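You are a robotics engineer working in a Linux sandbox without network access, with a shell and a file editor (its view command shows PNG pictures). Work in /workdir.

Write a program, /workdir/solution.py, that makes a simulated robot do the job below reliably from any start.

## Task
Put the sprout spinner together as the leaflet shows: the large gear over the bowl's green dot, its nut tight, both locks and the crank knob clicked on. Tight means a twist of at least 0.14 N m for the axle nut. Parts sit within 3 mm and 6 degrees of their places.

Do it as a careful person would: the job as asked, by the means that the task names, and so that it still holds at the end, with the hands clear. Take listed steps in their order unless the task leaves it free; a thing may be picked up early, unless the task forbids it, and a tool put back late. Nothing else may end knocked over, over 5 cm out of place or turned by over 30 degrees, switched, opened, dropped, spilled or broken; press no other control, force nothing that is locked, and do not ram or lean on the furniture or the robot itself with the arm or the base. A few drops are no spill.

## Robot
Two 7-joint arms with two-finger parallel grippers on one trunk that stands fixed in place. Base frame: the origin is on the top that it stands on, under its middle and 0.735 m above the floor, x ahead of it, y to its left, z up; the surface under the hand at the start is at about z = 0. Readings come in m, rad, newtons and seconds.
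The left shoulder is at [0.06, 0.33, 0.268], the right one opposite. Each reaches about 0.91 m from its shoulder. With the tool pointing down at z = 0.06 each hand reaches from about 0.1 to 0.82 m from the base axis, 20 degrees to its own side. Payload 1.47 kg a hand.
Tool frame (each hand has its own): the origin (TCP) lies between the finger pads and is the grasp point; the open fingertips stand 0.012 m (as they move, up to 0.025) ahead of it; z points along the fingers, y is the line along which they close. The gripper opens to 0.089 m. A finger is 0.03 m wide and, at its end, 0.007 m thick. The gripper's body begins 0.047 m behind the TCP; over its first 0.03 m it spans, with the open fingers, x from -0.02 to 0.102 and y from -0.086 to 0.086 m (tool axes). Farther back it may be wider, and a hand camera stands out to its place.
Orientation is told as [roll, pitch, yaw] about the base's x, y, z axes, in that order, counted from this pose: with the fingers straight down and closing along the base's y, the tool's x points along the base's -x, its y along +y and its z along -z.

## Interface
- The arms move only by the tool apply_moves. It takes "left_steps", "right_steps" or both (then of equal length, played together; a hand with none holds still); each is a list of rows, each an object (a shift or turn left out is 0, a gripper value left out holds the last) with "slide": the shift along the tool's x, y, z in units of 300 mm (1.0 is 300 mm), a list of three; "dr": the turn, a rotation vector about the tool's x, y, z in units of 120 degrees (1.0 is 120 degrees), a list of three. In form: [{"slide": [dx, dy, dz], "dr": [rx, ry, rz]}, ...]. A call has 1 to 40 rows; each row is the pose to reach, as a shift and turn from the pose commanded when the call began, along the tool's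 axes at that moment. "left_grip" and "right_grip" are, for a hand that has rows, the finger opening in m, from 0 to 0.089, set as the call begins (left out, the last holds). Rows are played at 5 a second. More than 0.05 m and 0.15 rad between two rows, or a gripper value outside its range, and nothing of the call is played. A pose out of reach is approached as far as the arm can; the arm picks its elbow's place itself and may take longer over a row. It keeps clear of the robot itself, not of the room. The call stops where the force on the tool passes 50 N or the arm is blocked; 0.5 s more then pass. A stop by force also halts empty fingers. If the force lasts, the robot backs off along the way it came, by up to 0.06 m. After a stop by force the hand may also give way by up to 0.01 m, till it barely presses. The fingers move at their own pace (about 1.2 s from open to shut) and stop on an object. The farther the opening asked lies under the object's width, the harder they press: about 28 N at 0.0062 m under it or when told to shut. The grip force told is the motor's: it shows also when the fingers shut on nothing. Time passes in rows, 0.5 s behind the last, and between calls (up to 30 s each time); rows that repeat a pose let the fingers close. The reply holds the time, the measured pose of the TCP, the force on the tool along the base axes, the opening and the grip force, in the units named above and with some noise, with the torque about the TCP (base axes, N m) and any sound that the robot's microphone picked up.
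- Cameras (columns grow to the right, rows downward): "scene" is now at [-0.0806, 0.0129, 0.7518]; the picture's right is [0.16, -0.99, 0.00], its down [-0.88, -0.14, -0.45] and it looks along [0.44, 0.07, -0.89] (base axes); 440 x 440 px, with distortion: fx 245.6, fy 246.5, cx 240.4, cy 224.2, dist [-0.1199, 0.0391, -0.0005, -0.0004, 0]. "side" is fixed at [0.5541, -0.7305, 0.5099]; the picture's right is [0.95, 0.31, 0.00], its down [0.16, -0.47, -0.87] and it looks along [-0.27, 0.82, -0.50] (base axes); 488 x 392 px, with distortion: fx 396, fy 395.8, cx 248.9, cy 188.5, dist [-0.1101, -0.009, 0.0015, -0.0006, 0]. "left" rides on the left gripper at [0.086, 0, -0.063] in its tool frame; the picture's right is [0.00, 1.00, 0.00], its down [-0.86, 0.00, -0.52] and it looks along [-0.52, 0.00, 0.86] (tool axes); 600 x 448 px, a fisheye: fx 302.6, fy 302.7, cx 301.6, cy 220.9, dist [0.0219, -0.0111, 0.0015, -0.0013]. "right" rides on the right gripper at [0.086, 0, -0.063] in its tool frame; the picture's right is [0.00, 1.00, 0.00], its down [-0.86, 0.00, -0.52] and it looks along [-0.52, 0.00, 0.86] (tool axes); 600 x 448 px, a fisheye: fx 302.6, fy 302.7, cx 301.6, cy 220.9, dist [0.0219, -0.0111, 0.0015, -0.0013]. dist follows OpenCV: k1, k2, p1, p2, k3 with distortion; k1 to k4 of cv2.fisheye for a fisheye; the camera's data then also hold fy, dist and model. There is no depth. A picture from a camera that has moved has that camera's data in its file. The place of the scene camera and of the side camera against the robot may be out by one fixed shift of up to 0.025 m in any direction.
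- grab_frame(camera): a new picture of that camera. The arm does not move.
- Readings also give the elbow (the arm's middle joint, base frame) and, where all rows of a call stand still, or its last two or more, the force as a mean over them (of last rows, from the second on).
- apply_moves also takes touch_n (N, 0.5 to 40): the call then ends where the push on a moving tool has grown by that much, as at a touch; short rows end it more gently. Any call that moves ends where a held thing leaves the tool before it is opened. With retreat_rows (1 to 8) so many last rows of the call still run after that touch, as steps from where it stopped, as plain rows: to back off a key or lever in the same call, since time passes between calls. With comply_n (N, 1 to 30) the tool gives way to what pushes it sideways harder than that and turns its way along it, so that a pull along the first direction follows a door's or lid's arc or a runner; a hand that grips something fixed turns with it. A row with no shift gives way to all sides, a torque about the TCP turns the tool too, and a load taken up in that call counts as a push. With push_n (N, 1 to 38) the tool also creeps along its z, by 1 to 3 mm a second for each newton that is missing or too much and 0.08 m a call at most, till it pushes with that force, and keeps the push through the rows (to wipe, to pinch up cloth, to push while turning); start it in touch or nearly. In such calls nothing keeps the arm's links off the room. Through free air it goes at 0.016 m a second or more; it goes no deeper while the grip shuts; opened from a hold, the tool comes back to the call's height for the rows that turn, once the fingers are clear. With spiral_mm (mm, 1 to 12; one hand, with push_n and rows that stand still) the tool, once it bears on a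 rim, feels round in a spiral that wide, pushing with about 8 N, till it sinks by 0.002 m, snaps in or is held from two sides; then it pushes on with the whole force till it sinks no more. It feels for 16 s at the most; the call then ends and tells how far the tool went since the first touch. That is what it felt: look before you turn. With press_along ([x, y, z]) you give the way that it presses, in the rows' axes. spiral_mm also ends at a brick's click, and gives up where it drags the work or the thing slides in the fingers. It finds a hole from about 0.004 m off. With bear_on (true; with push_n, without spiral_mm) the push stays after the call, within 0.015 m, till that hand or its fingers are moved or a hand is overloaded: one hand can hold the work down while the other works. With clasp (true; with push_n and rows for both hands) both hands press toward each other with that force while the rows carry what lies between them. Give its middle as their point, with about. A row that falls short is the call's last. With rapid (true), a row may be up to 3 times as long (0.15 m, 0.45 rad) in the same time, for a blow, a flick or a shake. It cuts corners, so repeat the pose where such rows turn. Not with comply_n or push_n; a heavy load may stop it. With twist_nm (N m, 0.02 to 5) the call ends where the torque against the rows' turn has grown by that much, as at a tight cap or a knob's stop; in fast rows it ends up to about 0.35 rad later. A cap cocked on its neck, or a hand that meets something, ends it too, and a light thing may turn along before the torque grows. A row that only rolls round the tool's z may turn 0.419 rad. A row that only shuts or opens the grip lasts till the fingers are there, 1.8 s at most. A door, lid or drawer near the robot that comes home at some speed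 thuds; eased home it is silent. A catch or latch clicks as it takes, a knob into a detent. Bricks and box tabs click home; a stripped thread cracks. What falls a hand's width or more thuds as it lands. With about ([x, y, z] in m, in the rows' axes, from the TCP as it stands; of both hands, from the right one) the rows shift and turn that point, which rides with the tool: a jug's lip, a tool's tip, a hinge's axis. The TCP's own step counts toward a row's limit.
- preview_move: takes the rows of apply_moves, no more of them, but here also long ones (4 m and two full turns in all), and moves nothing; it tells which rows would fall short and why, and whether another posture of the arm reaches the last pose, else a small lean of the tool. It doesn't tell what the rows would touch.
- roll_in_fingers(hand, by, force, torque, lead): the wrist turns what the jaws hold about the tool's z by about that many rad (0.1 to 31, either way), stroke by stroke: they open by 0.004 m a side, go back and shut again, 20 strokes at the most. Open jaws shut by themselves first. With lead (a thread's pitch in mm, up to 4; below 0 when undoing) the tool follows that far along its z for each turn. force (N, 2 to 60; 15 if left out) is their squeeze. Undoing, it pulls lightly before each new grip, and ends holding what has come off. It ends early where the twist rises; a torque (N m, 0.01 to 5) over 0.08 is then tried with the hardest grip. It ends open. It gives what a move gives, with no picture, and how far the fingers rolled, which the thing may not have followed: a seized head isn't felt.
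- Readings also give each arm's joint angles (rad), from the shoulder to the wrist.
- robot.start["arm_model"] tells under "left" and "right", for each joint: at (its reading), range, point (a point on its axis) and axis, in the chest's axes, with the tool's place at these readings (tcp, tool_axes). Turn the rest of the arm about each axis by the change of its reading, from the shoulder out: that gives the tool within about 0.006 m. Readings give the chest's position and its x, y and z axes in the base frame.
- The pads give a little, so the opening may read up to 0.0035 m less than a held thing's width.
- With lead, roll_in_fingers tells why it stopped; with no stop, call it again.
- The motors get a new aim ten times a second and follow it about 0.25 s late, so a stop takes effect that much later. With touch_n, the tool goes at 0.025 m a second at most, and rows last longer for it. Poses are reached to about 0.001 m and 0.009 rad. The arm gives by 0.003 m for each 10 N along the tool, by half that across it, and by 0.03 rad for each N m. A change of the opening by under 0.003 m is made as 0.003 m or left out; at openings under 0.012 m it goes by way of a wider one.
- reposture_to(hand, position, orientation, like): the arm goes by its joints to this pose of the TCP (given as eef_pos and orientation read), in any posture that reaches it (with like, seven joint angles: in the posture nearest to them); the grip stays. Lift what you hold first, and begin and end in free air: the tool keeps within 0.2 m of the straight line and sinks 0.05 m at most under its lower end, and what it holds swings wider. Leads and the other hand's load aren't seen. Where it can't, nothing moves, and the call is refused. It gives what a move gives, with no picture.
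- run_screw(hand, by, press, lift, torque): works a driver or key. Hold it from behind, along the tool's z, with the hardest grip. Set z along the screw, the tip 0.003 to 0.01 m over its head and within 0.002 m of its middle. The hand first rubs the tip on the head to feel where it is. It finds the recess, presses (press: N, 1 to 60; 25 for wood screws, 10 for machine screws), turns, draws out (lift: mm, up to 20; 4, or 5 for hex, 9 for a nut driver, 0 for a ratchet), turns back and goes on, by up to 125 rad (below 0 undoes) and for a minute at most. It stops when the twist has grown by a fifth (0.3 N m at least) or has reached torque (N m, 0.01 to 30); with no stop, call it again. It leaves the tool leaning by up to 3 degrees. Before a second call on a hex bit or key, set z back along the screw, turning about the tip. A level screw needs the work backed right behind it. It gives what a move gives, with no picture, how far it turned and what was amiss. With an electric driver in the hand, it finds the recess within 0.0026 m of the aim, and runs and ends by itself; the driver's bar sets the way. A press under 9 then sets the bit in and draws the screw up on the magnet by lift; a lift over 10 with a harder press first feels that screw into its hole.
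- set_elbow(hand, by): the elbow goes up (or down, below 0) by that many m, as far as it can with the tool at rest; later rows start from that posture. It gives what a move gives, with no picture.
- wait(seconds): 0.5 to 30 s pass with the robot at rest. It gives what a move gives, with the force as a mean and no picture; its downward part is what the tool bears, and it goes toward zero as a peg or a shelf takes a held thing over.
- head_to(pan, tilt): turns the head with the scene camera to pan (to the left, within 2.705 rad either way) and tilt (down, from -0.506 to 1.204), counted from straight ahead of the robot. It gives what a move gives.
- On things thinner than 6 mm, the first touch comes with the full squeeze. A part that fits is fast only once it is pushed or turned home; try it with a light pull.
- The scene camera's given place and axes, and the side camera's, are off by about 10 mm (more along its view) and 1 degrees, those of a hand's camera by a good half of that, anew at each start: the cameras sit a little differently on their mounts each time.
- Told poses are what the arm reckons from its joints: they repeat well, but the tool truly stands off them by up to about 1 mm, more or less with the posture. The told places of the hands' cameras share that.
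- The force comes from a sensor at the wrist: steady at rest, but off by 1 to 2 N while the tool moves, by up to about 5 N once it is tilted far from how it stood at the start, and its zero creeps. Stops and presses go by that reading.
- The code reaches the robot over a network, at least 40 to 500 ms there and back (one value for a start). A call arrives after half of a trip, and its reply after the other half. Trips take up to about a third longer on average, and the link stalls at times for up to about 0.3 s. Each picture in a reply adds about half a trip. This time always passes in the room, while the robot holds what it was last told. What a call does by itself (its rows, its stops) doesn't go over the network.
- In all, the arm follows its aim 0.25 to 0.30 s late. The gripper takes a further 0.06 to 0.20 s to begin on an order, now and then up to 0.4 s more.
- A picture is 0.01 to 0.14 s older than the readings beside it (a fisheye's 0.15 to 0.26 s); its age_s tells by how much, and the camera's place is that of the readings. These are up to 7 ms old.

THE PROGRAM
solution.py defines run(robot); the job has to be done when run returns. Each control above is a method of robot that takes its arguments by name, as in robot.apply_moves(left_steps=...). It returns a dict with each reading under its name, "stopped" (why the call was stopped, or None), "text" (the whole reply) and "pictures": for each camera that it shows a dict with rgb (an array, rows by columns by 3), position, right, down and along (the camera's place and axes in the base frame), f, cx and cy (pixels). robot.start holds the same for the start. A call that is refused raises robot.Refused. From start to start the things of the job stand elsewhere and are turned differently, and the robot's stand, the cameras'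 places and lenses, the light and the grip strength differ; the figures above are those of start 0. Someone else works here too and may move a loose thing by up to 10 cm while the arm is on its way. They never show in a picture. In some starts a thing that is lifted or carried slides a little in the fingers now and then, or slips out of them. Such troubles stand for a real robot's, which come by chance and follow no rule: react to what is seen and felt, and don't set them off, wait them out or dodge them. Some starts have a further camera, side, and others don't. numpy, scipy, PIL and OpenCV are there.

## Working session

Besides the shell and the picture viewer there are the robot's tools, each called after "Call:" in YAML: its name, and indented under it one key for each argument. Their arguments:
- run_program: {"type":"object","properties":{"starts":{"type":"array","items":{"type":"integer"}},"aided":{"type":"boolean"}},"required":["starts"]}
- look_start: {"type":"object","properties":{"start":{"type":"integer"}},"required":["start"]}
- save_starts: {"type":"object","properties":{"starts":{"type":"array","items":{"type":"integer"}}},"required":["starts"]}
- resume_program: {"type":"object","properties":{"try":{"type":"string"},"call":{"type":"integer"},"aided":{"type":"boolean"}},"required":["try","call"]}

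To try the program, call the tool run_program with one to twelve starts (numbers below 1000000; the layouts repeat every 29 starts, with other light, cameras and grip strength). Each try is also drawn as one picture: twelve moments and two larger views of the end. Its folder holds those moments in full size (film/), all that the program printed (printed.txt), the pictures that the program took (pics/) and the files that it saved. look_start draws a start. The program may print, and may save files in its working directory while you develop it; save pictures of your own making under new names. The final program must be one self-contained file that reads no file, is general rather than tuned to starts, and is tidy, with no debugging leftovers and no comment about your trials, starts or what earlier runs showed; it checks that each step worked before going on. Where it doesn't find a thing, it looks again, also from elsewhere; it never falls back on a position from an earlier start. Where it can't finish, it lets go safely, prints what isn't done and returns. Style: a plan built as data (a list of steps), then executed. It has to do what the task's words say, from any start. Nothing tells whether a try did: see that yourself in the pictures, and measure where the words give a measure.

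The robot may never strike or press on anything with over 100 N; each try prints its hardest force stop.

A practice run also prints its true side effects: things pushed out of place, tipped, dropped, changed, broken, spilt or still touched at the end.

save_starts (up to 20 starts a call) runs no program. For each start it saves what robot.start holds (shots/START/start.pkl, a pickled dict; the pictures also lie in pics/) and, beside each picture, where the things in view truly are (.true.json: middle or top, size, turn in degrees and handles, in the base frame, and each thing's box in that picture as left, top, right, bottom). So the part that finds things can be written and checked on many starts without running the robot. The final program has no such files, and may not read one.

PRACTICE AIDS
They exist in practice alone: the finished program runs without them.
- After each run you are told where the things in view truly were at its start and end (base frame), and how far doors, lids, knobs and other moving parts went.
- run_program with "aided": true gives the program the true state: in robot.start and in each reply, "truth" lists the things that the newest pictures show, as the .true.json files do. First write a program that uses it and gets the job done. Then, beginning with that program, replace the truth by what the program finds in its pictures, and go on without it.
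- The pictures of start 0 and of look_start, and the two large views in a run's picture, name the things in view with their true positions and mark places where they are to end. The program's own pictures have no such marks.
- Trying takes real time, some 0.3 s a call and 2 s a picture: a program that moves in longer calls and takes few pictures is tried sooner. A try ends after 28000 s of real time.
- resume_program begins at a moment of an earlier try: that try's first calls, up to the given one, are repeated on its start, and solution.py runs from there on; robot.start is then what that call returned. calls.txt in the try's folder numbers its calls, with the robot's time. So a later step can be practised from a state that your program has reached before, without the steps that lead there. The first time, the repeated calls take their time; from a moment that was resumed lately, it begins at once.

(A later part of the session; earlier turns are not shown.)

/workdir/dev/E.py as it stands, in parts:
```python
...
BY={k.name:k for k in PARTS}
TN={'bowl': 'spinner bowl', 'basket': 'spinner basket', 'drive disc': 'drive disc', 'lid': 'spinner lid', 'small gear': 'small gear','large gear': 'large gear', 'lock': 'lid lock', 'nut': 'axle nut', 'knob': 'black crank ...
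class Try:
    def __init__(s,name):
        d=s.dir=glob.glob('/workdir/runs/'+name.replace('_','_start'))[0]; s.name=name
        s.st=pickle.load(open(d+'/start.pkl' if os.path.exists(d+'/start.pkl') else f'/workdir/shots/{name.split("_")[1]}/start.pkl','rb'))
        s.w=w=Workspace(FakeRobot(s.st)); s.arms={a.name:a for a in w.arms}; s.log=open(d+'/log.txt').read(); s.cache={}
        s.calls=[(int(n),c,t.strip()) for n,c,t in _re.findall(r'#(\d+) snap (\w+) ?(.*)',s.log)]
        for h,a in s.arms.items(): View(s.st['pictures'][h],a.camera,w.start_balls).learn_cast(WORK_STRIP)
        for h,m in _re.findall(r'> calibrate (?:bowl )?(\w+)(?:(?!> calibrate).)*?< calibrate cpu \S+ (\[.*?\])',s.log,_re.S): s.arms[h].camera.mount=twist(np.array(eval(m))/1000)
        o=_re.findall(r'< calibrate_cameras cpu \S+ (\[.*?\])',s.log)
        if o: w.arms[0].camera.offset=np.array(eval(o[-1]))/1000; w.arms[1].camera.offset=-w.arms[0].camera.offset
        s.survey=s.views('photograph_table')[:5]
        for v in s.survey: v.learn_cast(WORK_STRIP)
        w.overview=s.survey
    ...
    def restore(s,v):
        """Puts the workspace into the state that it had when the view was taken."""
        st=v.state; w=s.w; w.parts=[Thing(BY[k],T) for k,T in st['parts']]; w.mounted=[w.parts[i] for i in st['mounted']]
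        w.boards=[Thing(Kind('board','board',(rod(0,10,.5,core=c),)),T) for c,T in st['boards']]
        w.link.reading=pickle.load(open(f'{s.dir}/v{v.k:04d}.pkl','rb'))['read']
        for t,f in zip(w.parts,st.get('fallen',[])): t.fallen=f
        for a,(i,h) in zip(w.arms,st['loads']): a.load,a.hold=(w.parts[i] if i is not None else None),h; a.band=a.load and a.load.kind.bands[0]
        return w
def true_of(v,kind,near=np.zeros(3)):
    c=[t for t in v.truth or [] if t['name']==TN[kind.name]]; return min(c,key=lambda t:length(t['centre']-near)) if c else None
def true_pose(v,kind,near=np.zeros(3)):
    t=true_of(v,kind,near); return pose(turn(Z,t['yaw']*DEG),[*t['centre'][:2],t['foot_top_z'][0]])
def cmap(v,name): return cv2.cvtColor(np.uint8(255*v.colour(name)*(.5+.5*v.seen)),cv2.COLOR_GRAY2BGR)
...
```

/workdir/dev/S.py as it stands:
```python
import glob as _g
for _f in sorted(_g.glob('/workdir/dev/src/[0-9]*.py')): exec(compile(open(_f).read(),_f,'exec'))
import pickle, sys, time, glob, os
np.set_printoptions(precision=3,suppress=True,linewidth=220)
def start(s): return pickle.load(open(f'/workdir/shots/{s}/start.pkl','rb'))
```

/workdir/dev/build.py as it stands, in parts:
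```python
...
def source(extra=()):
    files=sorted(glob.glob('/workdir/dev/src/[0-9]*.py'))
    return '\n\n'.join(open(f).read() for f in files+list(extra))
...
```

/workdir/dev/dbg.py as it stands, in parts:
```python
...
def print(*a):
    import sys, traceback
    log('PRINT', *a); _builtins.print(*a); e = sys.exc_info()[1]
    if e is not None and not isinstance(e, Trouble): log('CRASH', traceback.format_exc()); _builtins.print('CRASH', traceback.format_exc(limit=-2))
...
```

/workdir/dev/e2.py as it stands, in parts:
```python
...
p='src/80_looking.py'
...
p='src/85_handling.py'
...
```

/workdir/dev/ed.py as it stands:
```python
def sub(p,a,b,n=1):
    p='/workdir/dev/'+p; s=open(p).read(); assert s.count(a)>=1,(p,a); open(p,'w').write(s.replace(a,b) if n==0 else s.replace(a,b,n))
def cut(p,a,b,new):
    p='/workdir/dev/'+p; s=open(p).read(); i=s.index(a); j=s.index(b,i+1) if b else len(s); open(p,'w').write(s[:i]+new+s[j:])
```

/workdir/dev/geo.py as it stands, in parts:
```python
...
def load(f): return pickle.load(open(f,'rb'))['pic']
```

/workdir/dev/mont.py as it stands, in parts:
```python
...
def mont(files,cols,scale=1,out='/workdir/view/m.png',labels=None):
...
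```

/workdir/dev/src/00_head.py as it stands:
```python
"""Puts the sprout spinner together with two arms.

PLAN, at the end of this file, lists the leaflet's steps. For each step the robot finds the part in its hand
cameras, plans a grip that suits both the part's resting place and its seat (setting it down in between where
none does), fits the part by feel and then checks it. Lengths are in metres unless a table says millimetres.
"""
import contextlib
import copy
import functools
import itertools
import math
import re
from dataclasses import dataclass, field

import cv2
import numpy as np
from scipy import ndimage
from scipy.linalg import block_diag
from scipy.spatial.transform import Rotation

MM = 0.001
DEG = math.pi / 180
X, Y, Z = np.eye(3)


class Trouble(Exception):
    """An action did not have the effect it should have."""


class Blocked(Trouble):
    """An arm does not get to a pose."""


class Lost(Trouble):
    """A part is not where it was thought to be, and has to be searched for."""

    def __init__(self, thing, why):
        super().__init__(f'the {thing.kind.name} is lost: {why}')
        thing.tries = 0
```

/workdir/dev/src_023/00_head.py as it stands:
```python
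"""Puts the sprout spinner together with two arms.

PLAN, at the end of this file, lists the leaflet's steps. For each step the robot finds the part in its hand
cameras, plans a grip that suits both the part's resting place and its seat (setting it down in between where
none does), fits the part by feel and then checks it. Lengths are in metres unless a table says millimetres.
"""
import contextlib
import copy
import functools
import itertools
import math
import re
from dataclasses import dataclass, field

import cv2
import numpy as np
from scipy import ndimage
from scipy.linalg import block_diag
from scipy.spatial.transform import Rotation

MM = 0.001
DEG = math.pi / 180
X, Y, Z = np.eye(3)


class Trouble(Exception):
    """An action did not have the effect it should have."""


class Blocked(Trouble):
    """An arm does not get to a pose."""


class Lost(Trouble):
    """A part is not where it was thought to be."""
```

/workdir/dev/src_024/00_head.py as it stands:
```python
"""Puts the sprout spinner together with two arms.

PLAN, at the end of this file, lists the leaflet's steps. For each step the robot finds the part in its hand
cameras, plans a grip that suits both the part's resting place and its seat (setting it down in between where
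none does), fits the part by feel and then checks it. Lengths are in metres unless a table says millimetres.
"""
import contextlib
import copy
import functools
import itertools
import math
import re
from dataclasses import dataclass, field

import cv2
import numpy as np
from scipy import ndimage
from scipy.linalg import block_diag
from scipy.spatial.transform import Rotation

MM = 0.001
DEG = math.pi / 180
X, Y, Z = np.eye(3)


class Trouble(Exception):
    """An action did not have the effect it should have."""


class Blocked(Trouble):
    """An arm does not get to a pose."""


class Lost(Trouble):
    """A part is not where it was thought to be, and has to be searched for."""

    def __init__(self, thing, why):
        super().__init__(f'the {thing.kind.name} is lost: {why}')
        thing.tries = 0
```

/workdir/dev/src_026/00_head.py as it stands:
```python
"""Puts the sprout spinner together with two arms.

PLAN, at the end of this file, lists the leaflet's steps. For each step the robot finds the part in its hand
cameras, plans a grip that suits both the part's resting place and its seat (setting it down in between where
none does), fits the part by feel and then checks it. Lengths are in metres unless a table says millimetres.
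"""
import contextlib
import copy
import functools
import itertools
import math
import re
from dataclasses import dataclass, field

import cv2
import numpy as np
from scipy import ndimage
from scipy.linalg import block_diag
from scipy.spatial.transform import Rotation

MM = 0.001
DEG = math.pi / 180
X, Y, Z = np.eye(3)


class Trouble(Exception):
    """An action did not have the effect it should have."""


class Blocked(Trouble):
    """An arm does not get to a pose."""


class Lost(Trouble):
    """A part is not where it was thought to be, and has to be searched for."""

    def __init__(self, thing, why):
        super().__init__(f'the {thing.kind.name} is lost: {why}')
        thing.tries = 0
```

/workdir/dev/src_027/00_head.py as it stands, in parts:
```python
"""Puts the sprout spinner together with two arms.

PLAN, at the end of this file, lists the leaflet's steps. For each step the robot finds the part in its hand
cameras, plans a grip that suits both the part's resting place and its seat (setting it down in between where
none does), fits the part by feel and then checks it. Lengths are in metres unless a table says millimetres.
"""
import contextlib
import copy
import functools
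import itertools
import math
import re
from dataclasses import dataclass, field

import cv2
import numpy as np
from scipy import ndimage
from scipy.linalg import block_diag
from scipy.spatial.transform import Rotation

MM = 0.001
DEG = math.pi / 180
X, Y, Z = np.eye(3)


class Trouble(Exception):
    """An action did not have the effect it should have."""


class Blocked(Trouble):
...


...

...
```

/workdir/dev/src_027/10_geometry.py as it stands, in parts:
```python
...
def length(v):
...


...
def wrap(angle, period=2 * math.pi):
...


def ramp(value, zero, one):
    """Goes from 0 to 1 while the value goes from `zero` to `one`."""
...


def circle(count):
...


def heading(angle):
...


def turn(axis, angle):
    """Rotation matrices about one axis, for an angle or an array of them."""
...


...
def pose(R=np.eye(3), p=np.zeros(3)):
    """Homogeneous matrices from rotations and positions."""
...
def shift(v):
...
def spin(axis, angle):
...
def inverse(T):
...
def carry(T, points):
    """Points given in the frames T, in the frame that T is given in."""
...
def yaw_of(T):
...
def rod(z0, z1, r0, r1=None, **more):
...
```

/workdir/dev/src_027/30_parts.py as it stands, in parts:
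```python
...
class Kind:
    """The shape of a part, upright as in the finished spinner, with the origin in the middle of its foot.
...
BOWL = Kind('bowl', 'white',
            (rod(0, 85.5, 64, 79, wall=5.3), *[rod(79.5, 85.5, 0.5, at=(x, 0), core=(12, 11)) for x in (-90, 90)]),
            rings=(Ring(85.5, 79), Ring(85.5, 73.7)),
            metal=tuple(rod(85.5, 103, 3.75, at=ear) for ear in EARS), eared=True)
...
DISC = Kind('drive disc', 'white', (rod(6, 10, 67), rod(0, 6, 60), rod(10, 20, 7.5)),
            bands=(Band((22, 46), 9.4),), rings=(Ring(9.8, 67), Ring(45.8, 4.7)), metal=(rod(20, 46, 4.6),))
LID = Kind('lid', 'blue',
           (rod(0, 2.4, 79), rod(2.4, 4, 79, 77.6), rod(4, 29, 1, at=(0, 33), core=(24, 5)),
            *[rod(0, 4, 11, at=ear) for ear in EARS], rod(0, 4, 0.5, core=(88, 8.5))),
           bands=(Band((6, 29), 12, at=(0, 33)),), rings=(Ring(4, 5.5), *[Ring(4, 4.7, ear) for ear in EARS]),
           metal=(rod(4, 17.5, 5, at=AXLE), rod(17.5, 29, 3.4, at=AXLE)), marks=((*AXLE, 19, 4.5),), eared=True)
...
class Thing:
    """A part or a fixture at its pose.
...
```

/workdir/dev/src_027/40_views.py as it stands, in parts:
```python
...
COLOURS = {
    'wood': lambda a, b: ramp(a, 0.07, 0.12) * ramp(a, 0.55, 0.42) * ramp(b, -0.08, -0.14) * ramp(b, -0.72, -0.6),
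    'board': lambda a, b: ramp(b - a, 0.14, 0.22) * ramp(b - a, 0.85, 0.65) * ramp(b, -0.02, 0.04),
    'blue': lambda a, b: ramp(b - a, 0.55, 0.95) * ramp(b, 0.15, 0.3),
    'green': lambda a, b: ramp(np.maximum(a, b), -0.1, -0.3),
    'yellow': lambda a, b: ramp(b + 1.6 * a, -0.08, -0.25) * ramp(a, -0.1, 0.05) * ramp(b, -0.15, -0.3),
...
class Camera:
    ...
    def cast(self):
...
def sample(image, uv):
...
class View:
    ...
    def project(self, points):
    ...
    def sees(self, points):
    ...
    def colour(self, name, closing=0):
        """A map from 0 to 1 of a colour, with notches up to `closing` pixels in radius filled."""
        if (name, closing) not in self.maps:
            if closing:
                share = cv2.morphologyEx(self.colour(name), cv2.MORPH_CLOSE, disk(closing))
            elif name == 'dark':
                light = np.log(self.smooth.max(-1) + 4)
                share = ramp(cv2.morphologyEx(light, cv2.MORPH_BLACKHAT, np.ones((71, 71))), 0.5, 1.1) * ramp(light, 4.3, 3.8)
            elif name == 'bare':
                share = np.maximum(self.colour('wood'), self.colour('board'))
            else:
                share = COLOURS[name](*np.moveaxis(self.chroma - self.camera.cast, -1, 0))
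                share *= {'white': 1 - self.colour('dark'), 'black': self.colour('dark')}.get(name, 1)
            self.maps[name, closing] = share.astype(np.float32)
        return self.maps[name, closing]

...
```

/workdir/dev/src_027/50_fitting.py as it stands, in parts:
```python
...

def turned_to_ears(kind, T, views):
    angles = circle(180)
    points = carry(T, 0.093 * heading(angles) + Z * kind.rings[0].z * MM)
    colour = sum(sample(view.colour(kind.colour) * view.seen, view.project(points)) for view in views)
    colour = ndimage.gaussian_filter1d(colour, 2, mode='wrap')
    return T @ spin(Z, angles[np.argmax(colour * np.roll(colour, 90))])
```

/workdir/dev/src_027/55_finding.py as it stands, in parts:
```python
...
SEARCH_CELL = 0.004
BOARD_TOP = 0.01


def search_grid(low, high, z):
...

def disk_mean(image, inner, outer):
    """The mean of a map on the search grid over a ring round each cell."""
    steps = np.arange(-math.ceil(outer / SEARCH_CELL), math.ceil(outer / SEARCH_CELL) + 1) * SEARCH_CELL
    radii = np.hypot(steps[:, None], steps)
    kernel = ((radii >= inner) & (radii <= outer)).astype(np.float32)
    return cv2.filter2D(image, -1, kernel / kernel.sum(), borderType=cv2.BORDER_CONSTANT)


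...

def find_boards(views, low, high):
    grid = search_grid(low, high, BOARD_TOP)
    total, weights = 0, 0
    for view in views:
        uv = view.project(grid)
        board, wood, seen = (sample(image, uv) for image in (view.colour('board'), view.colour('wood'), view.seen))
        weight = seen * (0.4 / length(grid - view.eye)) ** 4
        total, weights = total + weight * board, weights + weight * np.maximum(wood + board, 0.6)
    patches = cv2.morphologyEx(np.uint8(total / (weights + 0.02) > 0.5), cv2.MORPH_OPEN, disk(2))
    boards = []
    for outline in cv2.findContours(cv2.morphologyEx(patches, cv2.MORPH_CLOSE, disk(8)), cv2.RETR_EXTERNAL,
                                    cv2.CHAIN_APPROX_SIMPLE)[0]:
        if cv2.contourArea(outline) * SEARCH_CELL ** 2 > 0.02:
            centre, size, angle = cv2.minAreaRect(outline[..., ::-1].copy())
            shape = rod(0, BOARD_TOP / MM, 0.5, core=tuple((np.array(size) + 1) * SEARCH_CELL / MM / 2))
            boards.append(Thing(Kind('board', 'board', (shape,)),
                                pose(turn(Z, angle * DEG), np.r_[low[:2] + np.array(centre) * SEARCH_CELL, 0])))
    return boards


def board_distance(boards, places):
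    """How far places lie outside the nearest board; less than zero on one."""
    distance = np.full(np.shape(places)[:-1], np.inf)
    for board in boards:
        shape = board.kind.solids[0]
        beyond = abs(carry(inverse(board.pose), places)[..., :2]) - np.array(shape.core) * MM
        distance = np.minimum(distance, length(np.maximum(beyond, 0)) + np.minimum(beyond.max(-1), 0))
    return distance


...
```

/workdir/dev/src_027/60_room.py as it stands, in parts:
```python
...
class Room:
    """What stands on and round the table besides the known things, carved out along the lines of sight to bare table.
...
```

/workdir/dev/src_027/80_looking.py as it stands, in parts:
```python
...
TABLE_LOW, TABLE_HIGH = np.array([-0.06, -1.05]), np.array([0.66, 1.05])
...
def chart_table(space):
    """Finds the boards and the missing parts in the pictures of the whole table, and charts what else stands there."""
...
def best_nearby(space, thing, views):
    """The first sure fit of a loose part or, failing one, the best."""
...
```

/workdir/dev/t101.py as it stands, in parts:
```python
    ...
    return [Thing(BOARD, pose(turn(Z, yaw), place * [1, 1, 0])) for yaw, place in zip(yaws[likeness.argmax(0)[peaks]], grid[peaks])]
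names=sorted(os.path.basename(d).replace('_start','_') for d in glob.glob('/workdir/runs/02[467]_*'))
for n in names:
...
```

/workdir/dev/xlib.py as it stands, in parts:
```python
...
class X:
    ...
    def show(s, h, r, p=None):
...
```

```bash
cd /workdir/dev; cat > e1.py <<'EOF'
from ed import *
cut('src/55_finding.py','def find_boards','def board_distance','''def find_boards(views, low, high):
    """The boards that parts are laid out on: rectangles of their size that cover much of their colour and little wood."""
    grid = search_grid(low, high, BOARD_TOP)
    total, weights = 0, 0.02
    for view in views:
        uv = view.project(grid)
        weight = sample(view.seen, uv) * (0.4 / length(grid - view.eye)) ** 4
        total, weights = total + weight * sample(view.colour('board') - view.colour('wood'), uv), weights + weight
    yaws, around = circle(180) / 2, search_grid([-0.204] * 2, [0.205] * 2, 0)
    shapes = [ramp(board_distance([Thing(BOARD, spin(Z, yaw))], around), SEARCH_CELL / 2, -SEARCH_CELL / 2) for yaw in yaws]
    likeness = np.array([mean_over(total / weights, shape) for shape in shapes])
    peaks = (likeness.max(0) == ndimage.maximum_filter(likeness.max(0), len(around))) & (likeness.max(0) > 0.3)
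    return [Thing(BOARD, pose(turn(Z, yaw), place * [1, 1, 0])) for yaw, place in zip(yaws[likeness.argmax(0)[peaks]], grid[peaks])]


''')
sub('src/55_finding.py','''def disk_mean(image, inner, outer):''','''def mean_over(image, shape):
    return cv2.filter2D(image, -1, shape / shape.sum(), borderType=cv2.BORDER_CONSTANT)


def disk_mean(image, inner, outer):''')
sub('src/55_finding.py','''    kernel = ((radii >= inner) & (radii <= outer)).astype(np.float32)
    return cv2.filter2D(image, -1, kernel / kernel.sum(), borderType=cv2.BORDER_CONSTANT)
''','''    return mean_over(image, (radii >= inner) & (radii <= outer))
''')
sub('src/55_finding.py','''BOARD_TOP = 0.01
''','''BOARD_TOP = 0.01
BOARD = Kind('board', 'board', (rod(0, BOARD_TOP / MM, 0.5, core=(135, 150)),))
''')
sub('src/55_finding.py','''        shape = board.kind.solids[0]
        beyond = abs(carry(inverse(board.pose), places)[..., :2]) - np.array(shape.core) * MM
''','''        beyond = abs(carry(inverse(board.pose), places)[..., :2]) - np.array(board.kind.solids[0].core) * MM
''')
EOF
cat ed.py; python e1.py; cat > t102.py <<'EOF'
from E import *
r=Try('027_34'); ims=[]
for k in (37,39,44):
    try: v=r.view(k)
    except Exception as e: print(k,e); continue
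    print(k,v.cam,v.camera.cast.round(2),v.tag)
    ims+= [np.ascontiguousarray(v.rgb[...,::-1]),cmap(v,'white'),cmap(v,'board')]
mont(ims,3)
v=r.survey[1]; T=true_pose(v,DISC); uv=v.project(carry(T,np.array([[.04,0,.01],[0,.04,.01],[-.04,0,.01]]))); print(sample(v.smooth,uv),sample(v.chroma,uv)-v.camera.cast)
EOF
python t102.py
```

```text
def sub(p,a,b,n=1):
    p='/workdir/dev/'+p; s=open(p).read(); assert s.count(a)>=1,(p,a); open(p,'w').write(s.replace(a,b) if n==0 else s.replace(a,b,n))
def cut(p,a,b,new):
    p='/workdir/dev/'+p; s=open(p).read(); i=s.index(a); j=s.index(b,i+1) if b else len(s); open(p,'w').write(s[:i]+new+s[j:])
37 right [ 0.1 -0.2] calibrate
39 right [ 0.1 -0.2] locate
44 left [ 0.08 -0.18] locate
[[227.109 221.234 209.727]
 [225.986 219.515 208.408]
 [221.288 215.174 202.242]] [[-0.054  0.128]
 [-0.051  0.129]
 [-0.052  0.119]]
```

View /workdir/view/m.png

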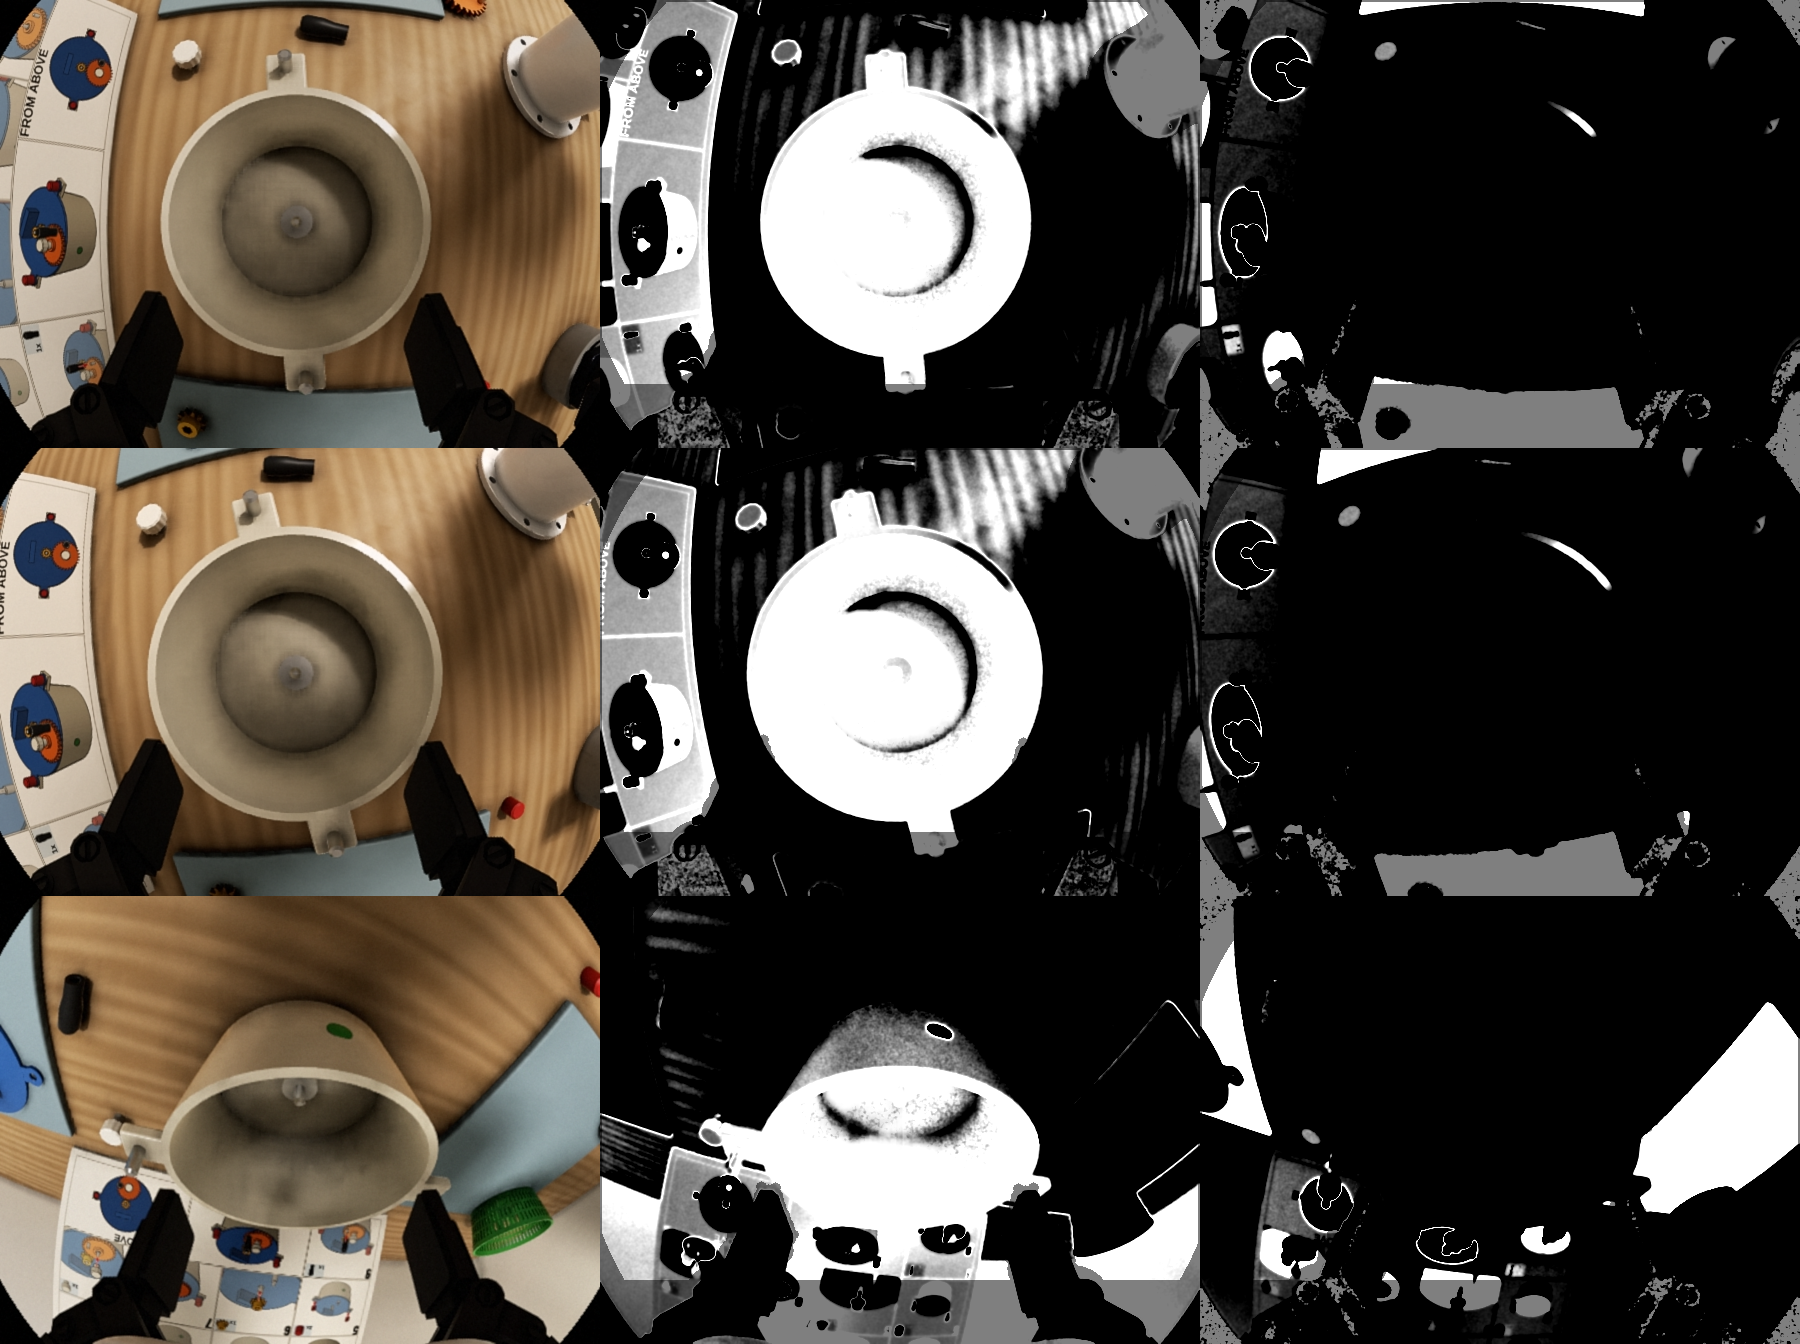

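```bash
cd /workdir/dev; cat > t103.py <<'EOF'
from E import *
names=sorted(os.path.basename(d).replace('_start','_') for d in glob.glob('/workdir/runs/02[3467]_*'))
rows=[]
for n in names:
    try: r=Try(n)
    except Exception as e: continue
    for v in r.survey:
        t=true_of(v,DISC)
        if not t: continue
        T=true_pose(v,DISC); p=carry(T,0.04*heading(circle(12))+.01*Z)
        if not v.sees(p).all() or length(v.eye-p[0])>.6: continue
        uv=v.project(p); rgb=np.median(sample(v.smooth,uv),0); ch=np.median(sample(v.chroma,uv),0)
        bs=[b for b in v.truth if 'board' in b['name']]
        bp=np.concatenate([np.array(b['centre'])+[0,0,.005]+.11*heading(circle(24)) for b in bs]) if bs else p
        bp=bp[v.sees(bp)]
        if not len(bp): continue
        buv=v.project(bp); bch=np.median(sample(v.chroma,buv),0); brgb=np.median(sample(v.smooth,buv),0)
        rows.append((n,v.cam,rgb[1],*ch,*v.camera.cast,brgb[1],*bch)); break
rows.sort(key=lambda x:x[6]-x[5])
for x in rows: print(x[0].ljust(7),x[1][0],'G %3d'%x[2],'raw %5.2f %5.2f'%x[3:5],'cast %5.2f %5.2f'%x[5:7],'-> a %5.2f b-a %5.2f'%(x[3]-x[5],x[4]-x[6]-x[3]+x[5]),'| board G %3d b-a %5.2f b %5.2f'%(x[7],x[9]-x[6]-x[8]+x[5],x[9]-x[6]))
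EOF
python t103.py
```

```text
023_2   l G 218 raw  0.06 -0.11 cast  0.10 -0.22 -> a -0.04 b-a  0.15 | board G 160 b-a  0.35 b  0.17
024_2   l G 218 raw  0.06 -0.10 cast  0.10 -0.22 -> a -0.04 b-a  0.15 | board G 159 b-a  0.35 b  0.17
023_9   r G 143 raw  0.07 -0.19 cast  0.08 -0.22 -> a -0.01 b-a  0.04 | board G 105 b-a  0.36 b  0.16
024_9   r G 146 raw  0.07 -0.18 cast  0.08 -0.22 -> a -0.01 b-a  0.05 | board G 105 b-a  0.36 b  0.16
027_56  l G 185 raw  0.03 -0.09 cast  0.08 -0.20 -> a -0.05 b-a  0.16 | board G 126 b-a  0.42 b  0.20
026_24  l G 179 raw  0.07 -0.07 cast  0.10 -0.16 -> a -0.03 b-a  0.11 | board G 131 b-a  0.39 b  0.19
027_34  l G 218 raw  0.03 -0.05 cast  0.08 -0.18 -> a -0.05 b-a  0.18 | board G 146 b-a  0.39 b  0.19
026_32  r G 218 raw  0.04 -0.07 cast  0.06 -0.16 -> a -0.02 b-a  0.11 | board G 119 b-a  0.34 b  0.16
024_13  l G 225 raw  0.03 -0.05 cast  0.06 -0.14 -> a -0.03 b-a  0.11 | board G 165 b-a  0.36 b  0.18
026_33  r G 203 raw  0.02 -0.05 cast  0.06 -0.14 -> a -0.04 b-a  0.13 | board G 103 b-a  0.38 b  0.17
026_36  l G 194 raw  0.01 -0.05 cast  0.04 -0.16 -> a -0.03 b-a  0.13 | board G 132 b-a  0.40 b  0.20
027_28  l G 202 raw  0.04 -0.06 cast  0.06 -0.14 -> a -0.02 b-a  0.10 | board G 147 b-a  0.36 b  0.17
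023_17  l G 161 raw  0.01 -0.04 cast  0.02 -0.14 -> a -0.01 b-a  0.11 | board G 102 b-a  0.41 b  0.20
023_27  l G 205 raw -0.00 -0.05 cast  0.02 -0.14 -> a -0.02 b-a  0.11 | board G 139 b-a  0.37 b  0.17
024_27  l G 205 raw -0.00 -0.04 cast  0.02 -0.14 -> a -0.02 b-a  0.12 | board G 139 b-a  0.37 b  0.18
026_21  l G 216 raw  0.02 -0.04 cast  0.04 -0.12 -> a -0.02 b-a  0.11 | board G 151 b-a  0.36 b  0.17
023_23  l G 202 raw -0.01 -0.05 cast  0.00 -0.14 -> a -0.01 b-a  0.11 | board G 132 b-a  0.39 b  0.19
023_6   l G 193 raw  0.00 -0.03 cast  0.02 -0.12 -> a -0.02 b-a  0.10 | board G 144 b-a  0.35 b  0.18
024_14  r G 142 raw  0.03 -0.07 cast  0.02 -0.12 -> a  0.01 b-a  0.04 | board G 105 b-a  0.36 b  0.17
024_23  l G 202 raw -0.01 -0.05 cast  0.00 -0.14 -> a -0.01 b-a  0.10 | board G 131 b-a  0.39 b  0.19
024_6   l G 193 raw  0.00 -0.03 cast  0.02 -0.12 -> a -0.02 b-a  0.10 | board G 144 b-a  0.35 b  0.18
027_51  r G 173 raw  0.03 -0.08 cast  0.02 -0.12 -> a  0.01 b-a  0.03 | board G 109 b-a  0.31 b  0.15
027_6   l G 193 raw  0.00 -0.03 cast  0.02 -0.12 -> a -0.02 b-a  0.10 | board G 144 b-a  0.35 b  0.18
023_22  l G 212 raw  0.01 -0.05 cast  0.00 -0.12 -> a  0.01 b-a  0.06 | board G 151 b-a  0.33 b  0.16
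024_22  l G 211 raw  0.01 -0.05 cast  0.00 -0.12 -> a  0.01 b-a  0.06 | board G 152 b-a  0.33 b  0.16
026_20  l G 188 raw  0.00 -0.03 cast  0.02 -0.10 -> a -0.02 b-a  0.09 | board G 134 b-a  0.35 b  0.16
026_29  l G 221 raw -0.01 -0.02 cast  0.02 -0.10 -> a -0.03 b-a  0.11 | board G 142 b-a  0.36 b  0.17
026_15  l G 217 raw -0.00 -0.01 cast  0.02 -0.08 -> a -0.02 b-a  0.09 | board G 154 b-a  0.33 b  0.15
026_48  l G 176 raw  0.05 -0.08 cast  0.02 -0.08 -> a  0.03 b-a -0.02 | board G 150 b-a  0.27 b  0.12
027_38  l G 201 raw -0.00 -0.04 cast  0.00 -0.10 -> a -0.00 b-a  0.06 | board G 139 b-a  0.32 b  0.15
027_39  l G 229 raw -0.01 -0.03 cast  0.00 -0.10 -> a -0.01 b-a  0.08 | board G 161 b-a  0.35 b  0.17
027_48  l G 176 raw  0.05 -0.08 cast  0.02 -0.08 -> a  0.03 b-a -0.02 | board G 150 b-a  0.27 b  0.12
023_11  l G 189 raw  0.03 -0.05 cast  0.00 -0.08 -> a  0.03 b-a -0.00 | board G 128 b-a  0.24 b  0.11
026_30  l G 221 raw  0.01 -0.02 cast  0.00 -0.08 -> a  0.01 b-a  0.05 | board G 157 b-a  0.35 b  0.17
027_70  l G 186 raw  0.02 -0.05 cast  0.02 -0.06 -> a  0.00 b-a  0.01 | board G  98 b-a  0.30 b  0.13
024_8   r G 196 raw -0.01 -0.02 cast -0.02 -0.08 -> a  0.01 b-a  0.05 | board G 107 b-a  0.35 b  0.15
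023_10  l G 193 raw -0.01  0.01 cast  0.00 -0.04 -> a -0.01 b-a  0.06 | board G 137 b-a  0.36 b  0.16
023_5   r G 225 raw -0.00  0.01 cast  0.00 -0.04 -> a -0.00 b-a  0.05 | board G  94 b-a  0.35 b  0.15
024_5   r G 225 raw -0.00  0.01 cast  0.00 -0.04 -> a -0.00 b-a  0.05 | board G  93 b-a  0.35 b  0.15
026_25  l G 169 raw  0.01 -0.03 cast  0.00 -0.04 -> a  0.01 b-a  0.00 | board G 116 b-a  0.31 b  0.13
027_47  l G 241 raw -0.02 -0.02 cast -0.04 -0.08 -> a  0.02 b-a  0.04 | board G 164 b-a  0.34 b  0.16
023_16  l G 214 raw -0.02 -0.02 cast -0.04 -0.06 -> a  0.02 b-a  0.01 | board G 143 b-a  0.32 b  0.15
024_16  l G 214 raw -0.02 -0.02 cast -0.04 -0.06 -> a  0.02 b-a  0.01 | board G 143 b-a  0.32 b  0.15
023_18  l G 209 raw -0.03  0.02 cast -0.02 -0.02 -> a -0.01 b-a  0.05 | board G 137 b-a  0.37 b  0.16
024_18  l G 209 raw -0.03  0.02 cast -0.02 -0.02 -> a -0.01 b-a  0.05 | board G 136 b-a  0.36 b  0.16
026_41  l G 165 raw  0.01 -0.01 cast  0.00  0.00 -> a  0.01 b-a -0.02 | board G  92 b-a  0.31 b  0.13
027_26  l G 213 raw -0.03  0.00 cast -0.04 -0.04 -> a  0.01 b-a  0.03 | board G 151 b-a  0.34 b  0.15
027_54  l G 154 raw -0.04 -0.04 cast -0.06 -0.04 -> a  0.02 b-a -0.02 | board G 108 b-a  0.32 b  0.13
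```

```bash
cd /workdir/dev; cat > t104.py <<'EOF'
from E import *
import S
names=sorted(os.path.basename(d).replace('_start','_') for d in glob.glob('/workdir/runs/02[467]_*'))
def new_ears(kind, T, views):
    points, jutting = carry(T, 0.093 * heading(circle(180)) + Z * kind.rings[0].z * MM), 0
    for view in views:
        colour, seen = (sample(image, view.project(points)) for image in (view.colour(kind.colour), view.seen))
        beside = (np.roll(colour * seen, 7) + np.roll(colour * seen, -7)) / 2
        jutting += seen * (colour * (1.5 - beside) - 0.5)
    jutting = ndimage.gaussian_filter1d(jutting + np.roll(jutting, 90), 2, mode='wrap')
    return T @ spin(Z, circle(180)[jutting.argmax()])
E={'old':[],'new':[]}
for n in names:
    r=Try(n)
    for k,c,t in r.calls:
        if k>130: break
        v=r.view(k)
        for kind in (BOWL,LID):
            t=true_of(v,kind)
            if not t or (kind is BOWL and k>50): continue
            T=true_pose(v,kind)
            if abs(T[2,3])>.012 or not v.sees(carry(T,kind.middle))[0] or length(v.eye-T[:3,3])>.55: continue
            if kind is LID and t.get('tilt',0)>3: continue
            G=shift([.002,-.002,0])@T@spin(Z,.7)
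            for nm,f in (('old',turned_to_ears),('new',new_ears)):
                E[nm].append((abs(wrap(yaw_of(f(kind,G,[v]))-yaw_of(T),math.pi))/DEG,n,k,kind.name,v.tag))
for nm in E:
    for kn in ('bowl','lid'):
        e=np.array([x[0] for x in E[nm] if x[3]==kn]); print(nm,kn,len(e),'median',np.median(e).round(1),'>4',(e>4).sum(),'>8',(e>8).sum())
print([(round(x[0]),)+x[1:] for x in E['new'] if x[0]>8][:40])
EOF
python t104.py
```

```text
old bowl 581 median 0.1 >4 78 >8 57
old lid 421 median 0.1 >4 126 >8 119
new bowl 581 median 0.1 >4 36 >8 31
new lid 421 median 0.1 >4 19 >8 7
[(76, '024_13', 111, 'lid', 'find_spinner'), (34, '024_16', 41, 'bowl', 'find_green_dot'), (40, '024_18', 43, 'bowl', 'find_green_dot'), (24, '024_18', 46, 'bowl', 'locate'), (68, '024_2', 44, 'bowl', 'find_green_dot'), (36, '024_22', 47, 'bowl', 'find_green_dot'), (58, '024_22', 122, 'lid', 'inspect'), (46, '024_23', 38, 'bowl', 'calibrate'), (40, '024_23', 82, 'lid', 'find_green_dot'), (78, '024_6', 41, 'bowl', 'find_green_dot'), (68, '024_6', 41, 'lid', 'find_green_dot'), (8, '024_6', 43, 'bowl', 'locate'), (36, '024_8', 45, 'bowl', 'find_green_dot'), (38, '024_9', 58, 'lid', 'locate'), (90, '026_15', 42, 'bowl', 'find_green_dot'), (32, '026_20', 44, 'bowl', 'find_green_dot'), (40, '026_24', 42, 'bowl', 'find_green_dot'), (36, '026_29', 43, 'bowl', 'find_green_dot'), (24, '026_29', 47, 'bowl', 'locate'), (88, '026_30', 42, 'bowl', 'find_green_dot'), (76, '026_33', 45, 'bowl', 'find_green_dot'), (24, '026_36', 43, 'bowl', 'find_green_dot'), (10, '026_41', 49, 'bowl', 'find_green_dot'), (66, '027_26', 44, 'bowl', 'find_green_dot'), (64, '027_28', 41, 'bowl', 'find_green_dot'), (12, '027_28', 49, 'bowl', 'pick_up'), (10, '027_34', 44, 'bowl', 'locate'), (8, '027_34', 47, 'bowl', 'find_green_dot'),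 (36, '027_38', 42, 'lid', 'locate'), (88, '027_38', 50, 'bowl', 'locate'), (46, '027_39', 42, 'bowl', 'find_green_dot'), (70, '027_47', 43, 'bowl', 'find_green_dot'), (72, '027_51', 44, 'bowl', 'locate'), (10, '027_51', 47, 'bowl', 'find_green_dot'), (56, '027_51', 123, 'lid', 'inspect'), (72, '027_56', 41, 'bowl', 'find_green_dot'), (78, '027_6', 41, 'bowl', 'find_green_dot'), (8, '027_6', 43, 'bowl', 'locate')]
```

```bash
cd /workdir/dev; cat > e1.py <<'EOF'
from ed import *
cut('src/50_fitting.py','def turned_to_ears',None,'''def turned_to_ears(kind, T, views):
    """The pose turned to where the part's colour juts out beyond its rim, on two opposite sides as far as these show."""
    points, jutting = carry(T, 0.093 * heading(circle(180)) + Z * kind.rings[0].z * MM), 0
    for view in views:
        colour, seen = (sample(image, view.project(points)) for image in (view.colour(kind.colour), view.seen))
        beside = (np.roll(colour * seen, 7) + np.roll(colour * seen, -7)) / 2
        jutting += seen * (colour * (1.5 - beside) - 0.5)
    return T @ spin(Z, circle(180)[ndimage.gaussian_filter1d(jutting + np.roll(jutting, 90), 2, mode='wrap').argmax()])
''')
EOF
python e1.py; cat > t105.py <<'EOF'
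"""Replays the close looks of locate, and the stock-taking, for the present source."""
from E import *
import sys,re
names=sorted(os.path.basename(d).replace('_start','_') for d in glob.glob('/workdir/runs/02[67]_*'))[int(sys.argv[2])::2]
out=[]
for n in names:
    r=Try(n)
    for m in re.finditer(r'> locate (bowl|drive disc|nut|lid|small gear)\b(.*?)< locate',r.log,re.S):
        ks=[int(a) for a in re.findall(r'#(\d+) snap',m[2])][:2]
        if len(ks)<2: continue
        vs=[r.view(k) for k in ks]; 
        if not vs[0].state: continue
        w=r.restore(vs[0]); w.boards=find_boards(r.survey,TABLE_LOW,TABLE_HIGH) if not hasattr(r,'b') else r.b; r.b=w.boards
        kind=BY[m[1]]; th=[t for t in w.parts if t.kind is kind]
        if not th: continue
        th=th[0]; t=true_of(vs[1],kind)
        f=best_nearby(w,th,vs)
        out.append((n,ks[0],kind.name,round(f.quality,2),round(1000*length((carry(f.pose,kind.middle)-t['centre'])[:2]),1) if t else -1))
    w=r.w; w.parts=[]; w.mounted=[]; w.boards=r.b; w.room=Room(r.survey,[]); chart_table(w)
    for th in w.parts:
        ts=[t for t in (true_of(v,th.kind,th.middle) for v in r.survey) if t]
        out.append((n,0,th.kind.name,0,round(1000*min(length((th.middle-t['centre'])[:2]) for t in ts),1) if ts else -1))
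    if len(w.parts)<10: print(n,'only',len(w.parts))
pickle.dump(out,open(f'/tmp/t105_{sys.argv[1]}_{sys.argv[2]}.pkl','wb'))
EOF
(OMP_NUM_THREADS=1 python t105.py a 0 & OMP_NUM_THREADS=1 python t105.py a 1; wait) 2>&1 | tail -20
```

```text
(no output)
```

```bash
cd /workdir/dev; cat > e1.py <<'EOF'
from ed import *
sub('src/40_views.py','''                share = COLOURS[name](*np.moveaxis(self.chroma - self.camera.cast, -1, 0))
''','''                paling = 1 - 0.5 * ramp(self.smooth[..., 1:2], 150, 230)
                share = COLOURS[name](*np.moveaxis(self.chroma - paling * self.camera.cast, -1, 0))
''')
EOF
python e1.py; (OMP_NUM_THREADS=1 python t105.py b 0 & OMP_NUM_THREADS=1 python t105.py b 1; wait) 2>&1 | tail -20
cat > t106.py <<'EOF'
import pickle,sys,numpy as np
L=lambda t:sum((pickle.load(open(f'/tmp/t105_{t}_{i}.pkl','rb')) for i in (0,1)),[])
a,b=L(sys.argv[1]),L(sys.argv[2])
for nm,x in (('a',a),('b',b)):
    for k in ('bowl','drive disc','nut','lid','small gear'):
        q=np.array([r[3:] for r in x if r[2]==k and r[1]]); print(nm,k,len(q),'q mean %.3f'%q[:,0].mean(),'lowest',np.sort(q[:,0])[:4],'err',np.sort(q[:,1])[-3:])
    print(nm,'stock errors',[(r[0],r[2],float(r[4])) for r in x if not r[1] and r[4]>15])
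EOF
python t106.py a b
```

```text
a bowl 34 q mean 0.602 lowest [0.54 0.54 0.54 0.56] err [0.9 1.  1. ]
a drive disc 26 q mean 0.681 lowest [0.56 0.61 0.62 0.63] err [2.2 2.2 2.3]
a nut 32 q mean 0.583 lowest [0.32 0.47 0.5  0.51] err [  1.5   1.7 626.7]
a lid 26 q mean 0.638 lowest [0.52 0.58 0.58 0.58] err [1.4 1.5 1.6]
a small gear 24 q mean 0.590 lowest [0.44 0.48 0.49 0.52] err [1.2 1.3 1.4]
a stock errors [('027_56', 'nut', 628.5)]
b bowl 34 q mean 0.603 lowest [0.54 0.54 0.55 0.56] err [0.9 1.  1. ]
b drive disc 26 q mean 0.697 lowest [0.61 0.61 0.63 0.65] err [2.2 2.2 2.3]
b nut 32 q mean 0.589 lowest [0.32 0.5  0.52 0.52] err [  1.5   1.7 626.7]
b lid 26 q mean 0.638 lowest [0.52 0.58 0.58 0.59] err [1.4 1.5 1.6]
b small gear 24 q mean 0.590 lowest [0.44 0.48 0.49 0.53] err [1.2 1.3 1.4]
b stock errors []
```

```bash
cd /workdir/dev; grep -n "class Lost" -A10 src/00_head.py; cat > t107.py <<'EOF'
from E import *
r=Try('027_34')
for v in r.survey[2:3]:
    for t in v.truth: 
        if t['name'] not in TN.values(): print({k:(np.round(x,3).tolist() if isinstance(x,(np.ndarray,list)) and k!='handles' else x) for k,x in t.items()})
names={}
for d in sorted(glob.glob('/workdir/runs/02[467]_*')):
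    r=Try(os.path.basename(d).replace('_start','_'))
    for v in r.survey:
        for t in v.truth or []:
            if t['name'] not in TN.values() and 'board' not in t['name']: names.setdefault(t['name'],{})[r.name]=(np.round(t['centre'],2).tolist(),np.round(t['size'],2).tolist(),t.get('yaw'))
for k,x in names.items(): print(k,len(x),list(x.values())[:3 if 'leaf' not in k else 12])
EOF
python t107.py | cut -c1-900
```

```text
34:class Lost(Trouble):
35-    """A part is not where it was thought to be, and has to be searched for."""
36-
37-    def __init__(self, thing, why):
38-        super().__init__(f'the {thing.kind.name} is lost: {why}')
39-        thing.tries = 0
{'name': 'sprout spinner leaflet', 'centre': [0.617, -0.186, 0.133], 'size': [0.42, 0.193, 0.265], 'yaw': -91.0, 'tilt': 0, 'foot_top_z': [0.0, 0.265]}
{'name': 'spinner parts board', 'centre': [0.338, 0.116, 0.005], 'size': [0.27, 0.3, 0.01], 'yaw': -92.0, 'tilt': 0, 'foot_top_z': [0.0, 0.01]}Traceback (most recent call last):
  File "/workdir/dev/t107.py", line 11, in <module>
    if t['name'] not in TN.values() and 'board' not in t['name']: names.setdefault(t['name'],{})[r.name]=(np.round(t['centre'],2).tolist(),np.round(t['size'],2).tolist(),t.get('yaw'))
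                                                                                                                                                    ~^^^^^^^^
KeyError: 'size'
```

```bash
cd /workdir/dev; cat > t107.py <<'EOF'
from E import *
ims=[]
for n in ('027_34','027_56'):
    r=Try(n)
    for v in (r.survey[0],r.survey[2],r.survey[4]):
        t=[t for vv in r.survey for t in vv.truth if 'leaflet' in t['name']][0]
        T=pose(turn(Z,t['yaw']*DEG),[*t['centre'][:2],0]); im=np.ascontiguousarray(v.rgb[...,::-1])
        for y in (-.0965,.0965):
            for z in (0,.265):
                P=carry(T,np.linspace([-.21,y,z],[.21,y,z],30)); cv2.polylines(im,[np.int32(v.project(P))],False,(0,0,255) if z else (0,255,0),1)
        ims.append(im)
mont(ims,3)
EOF
python t107.py | cut -c1-900
```

```text
(no output)
```

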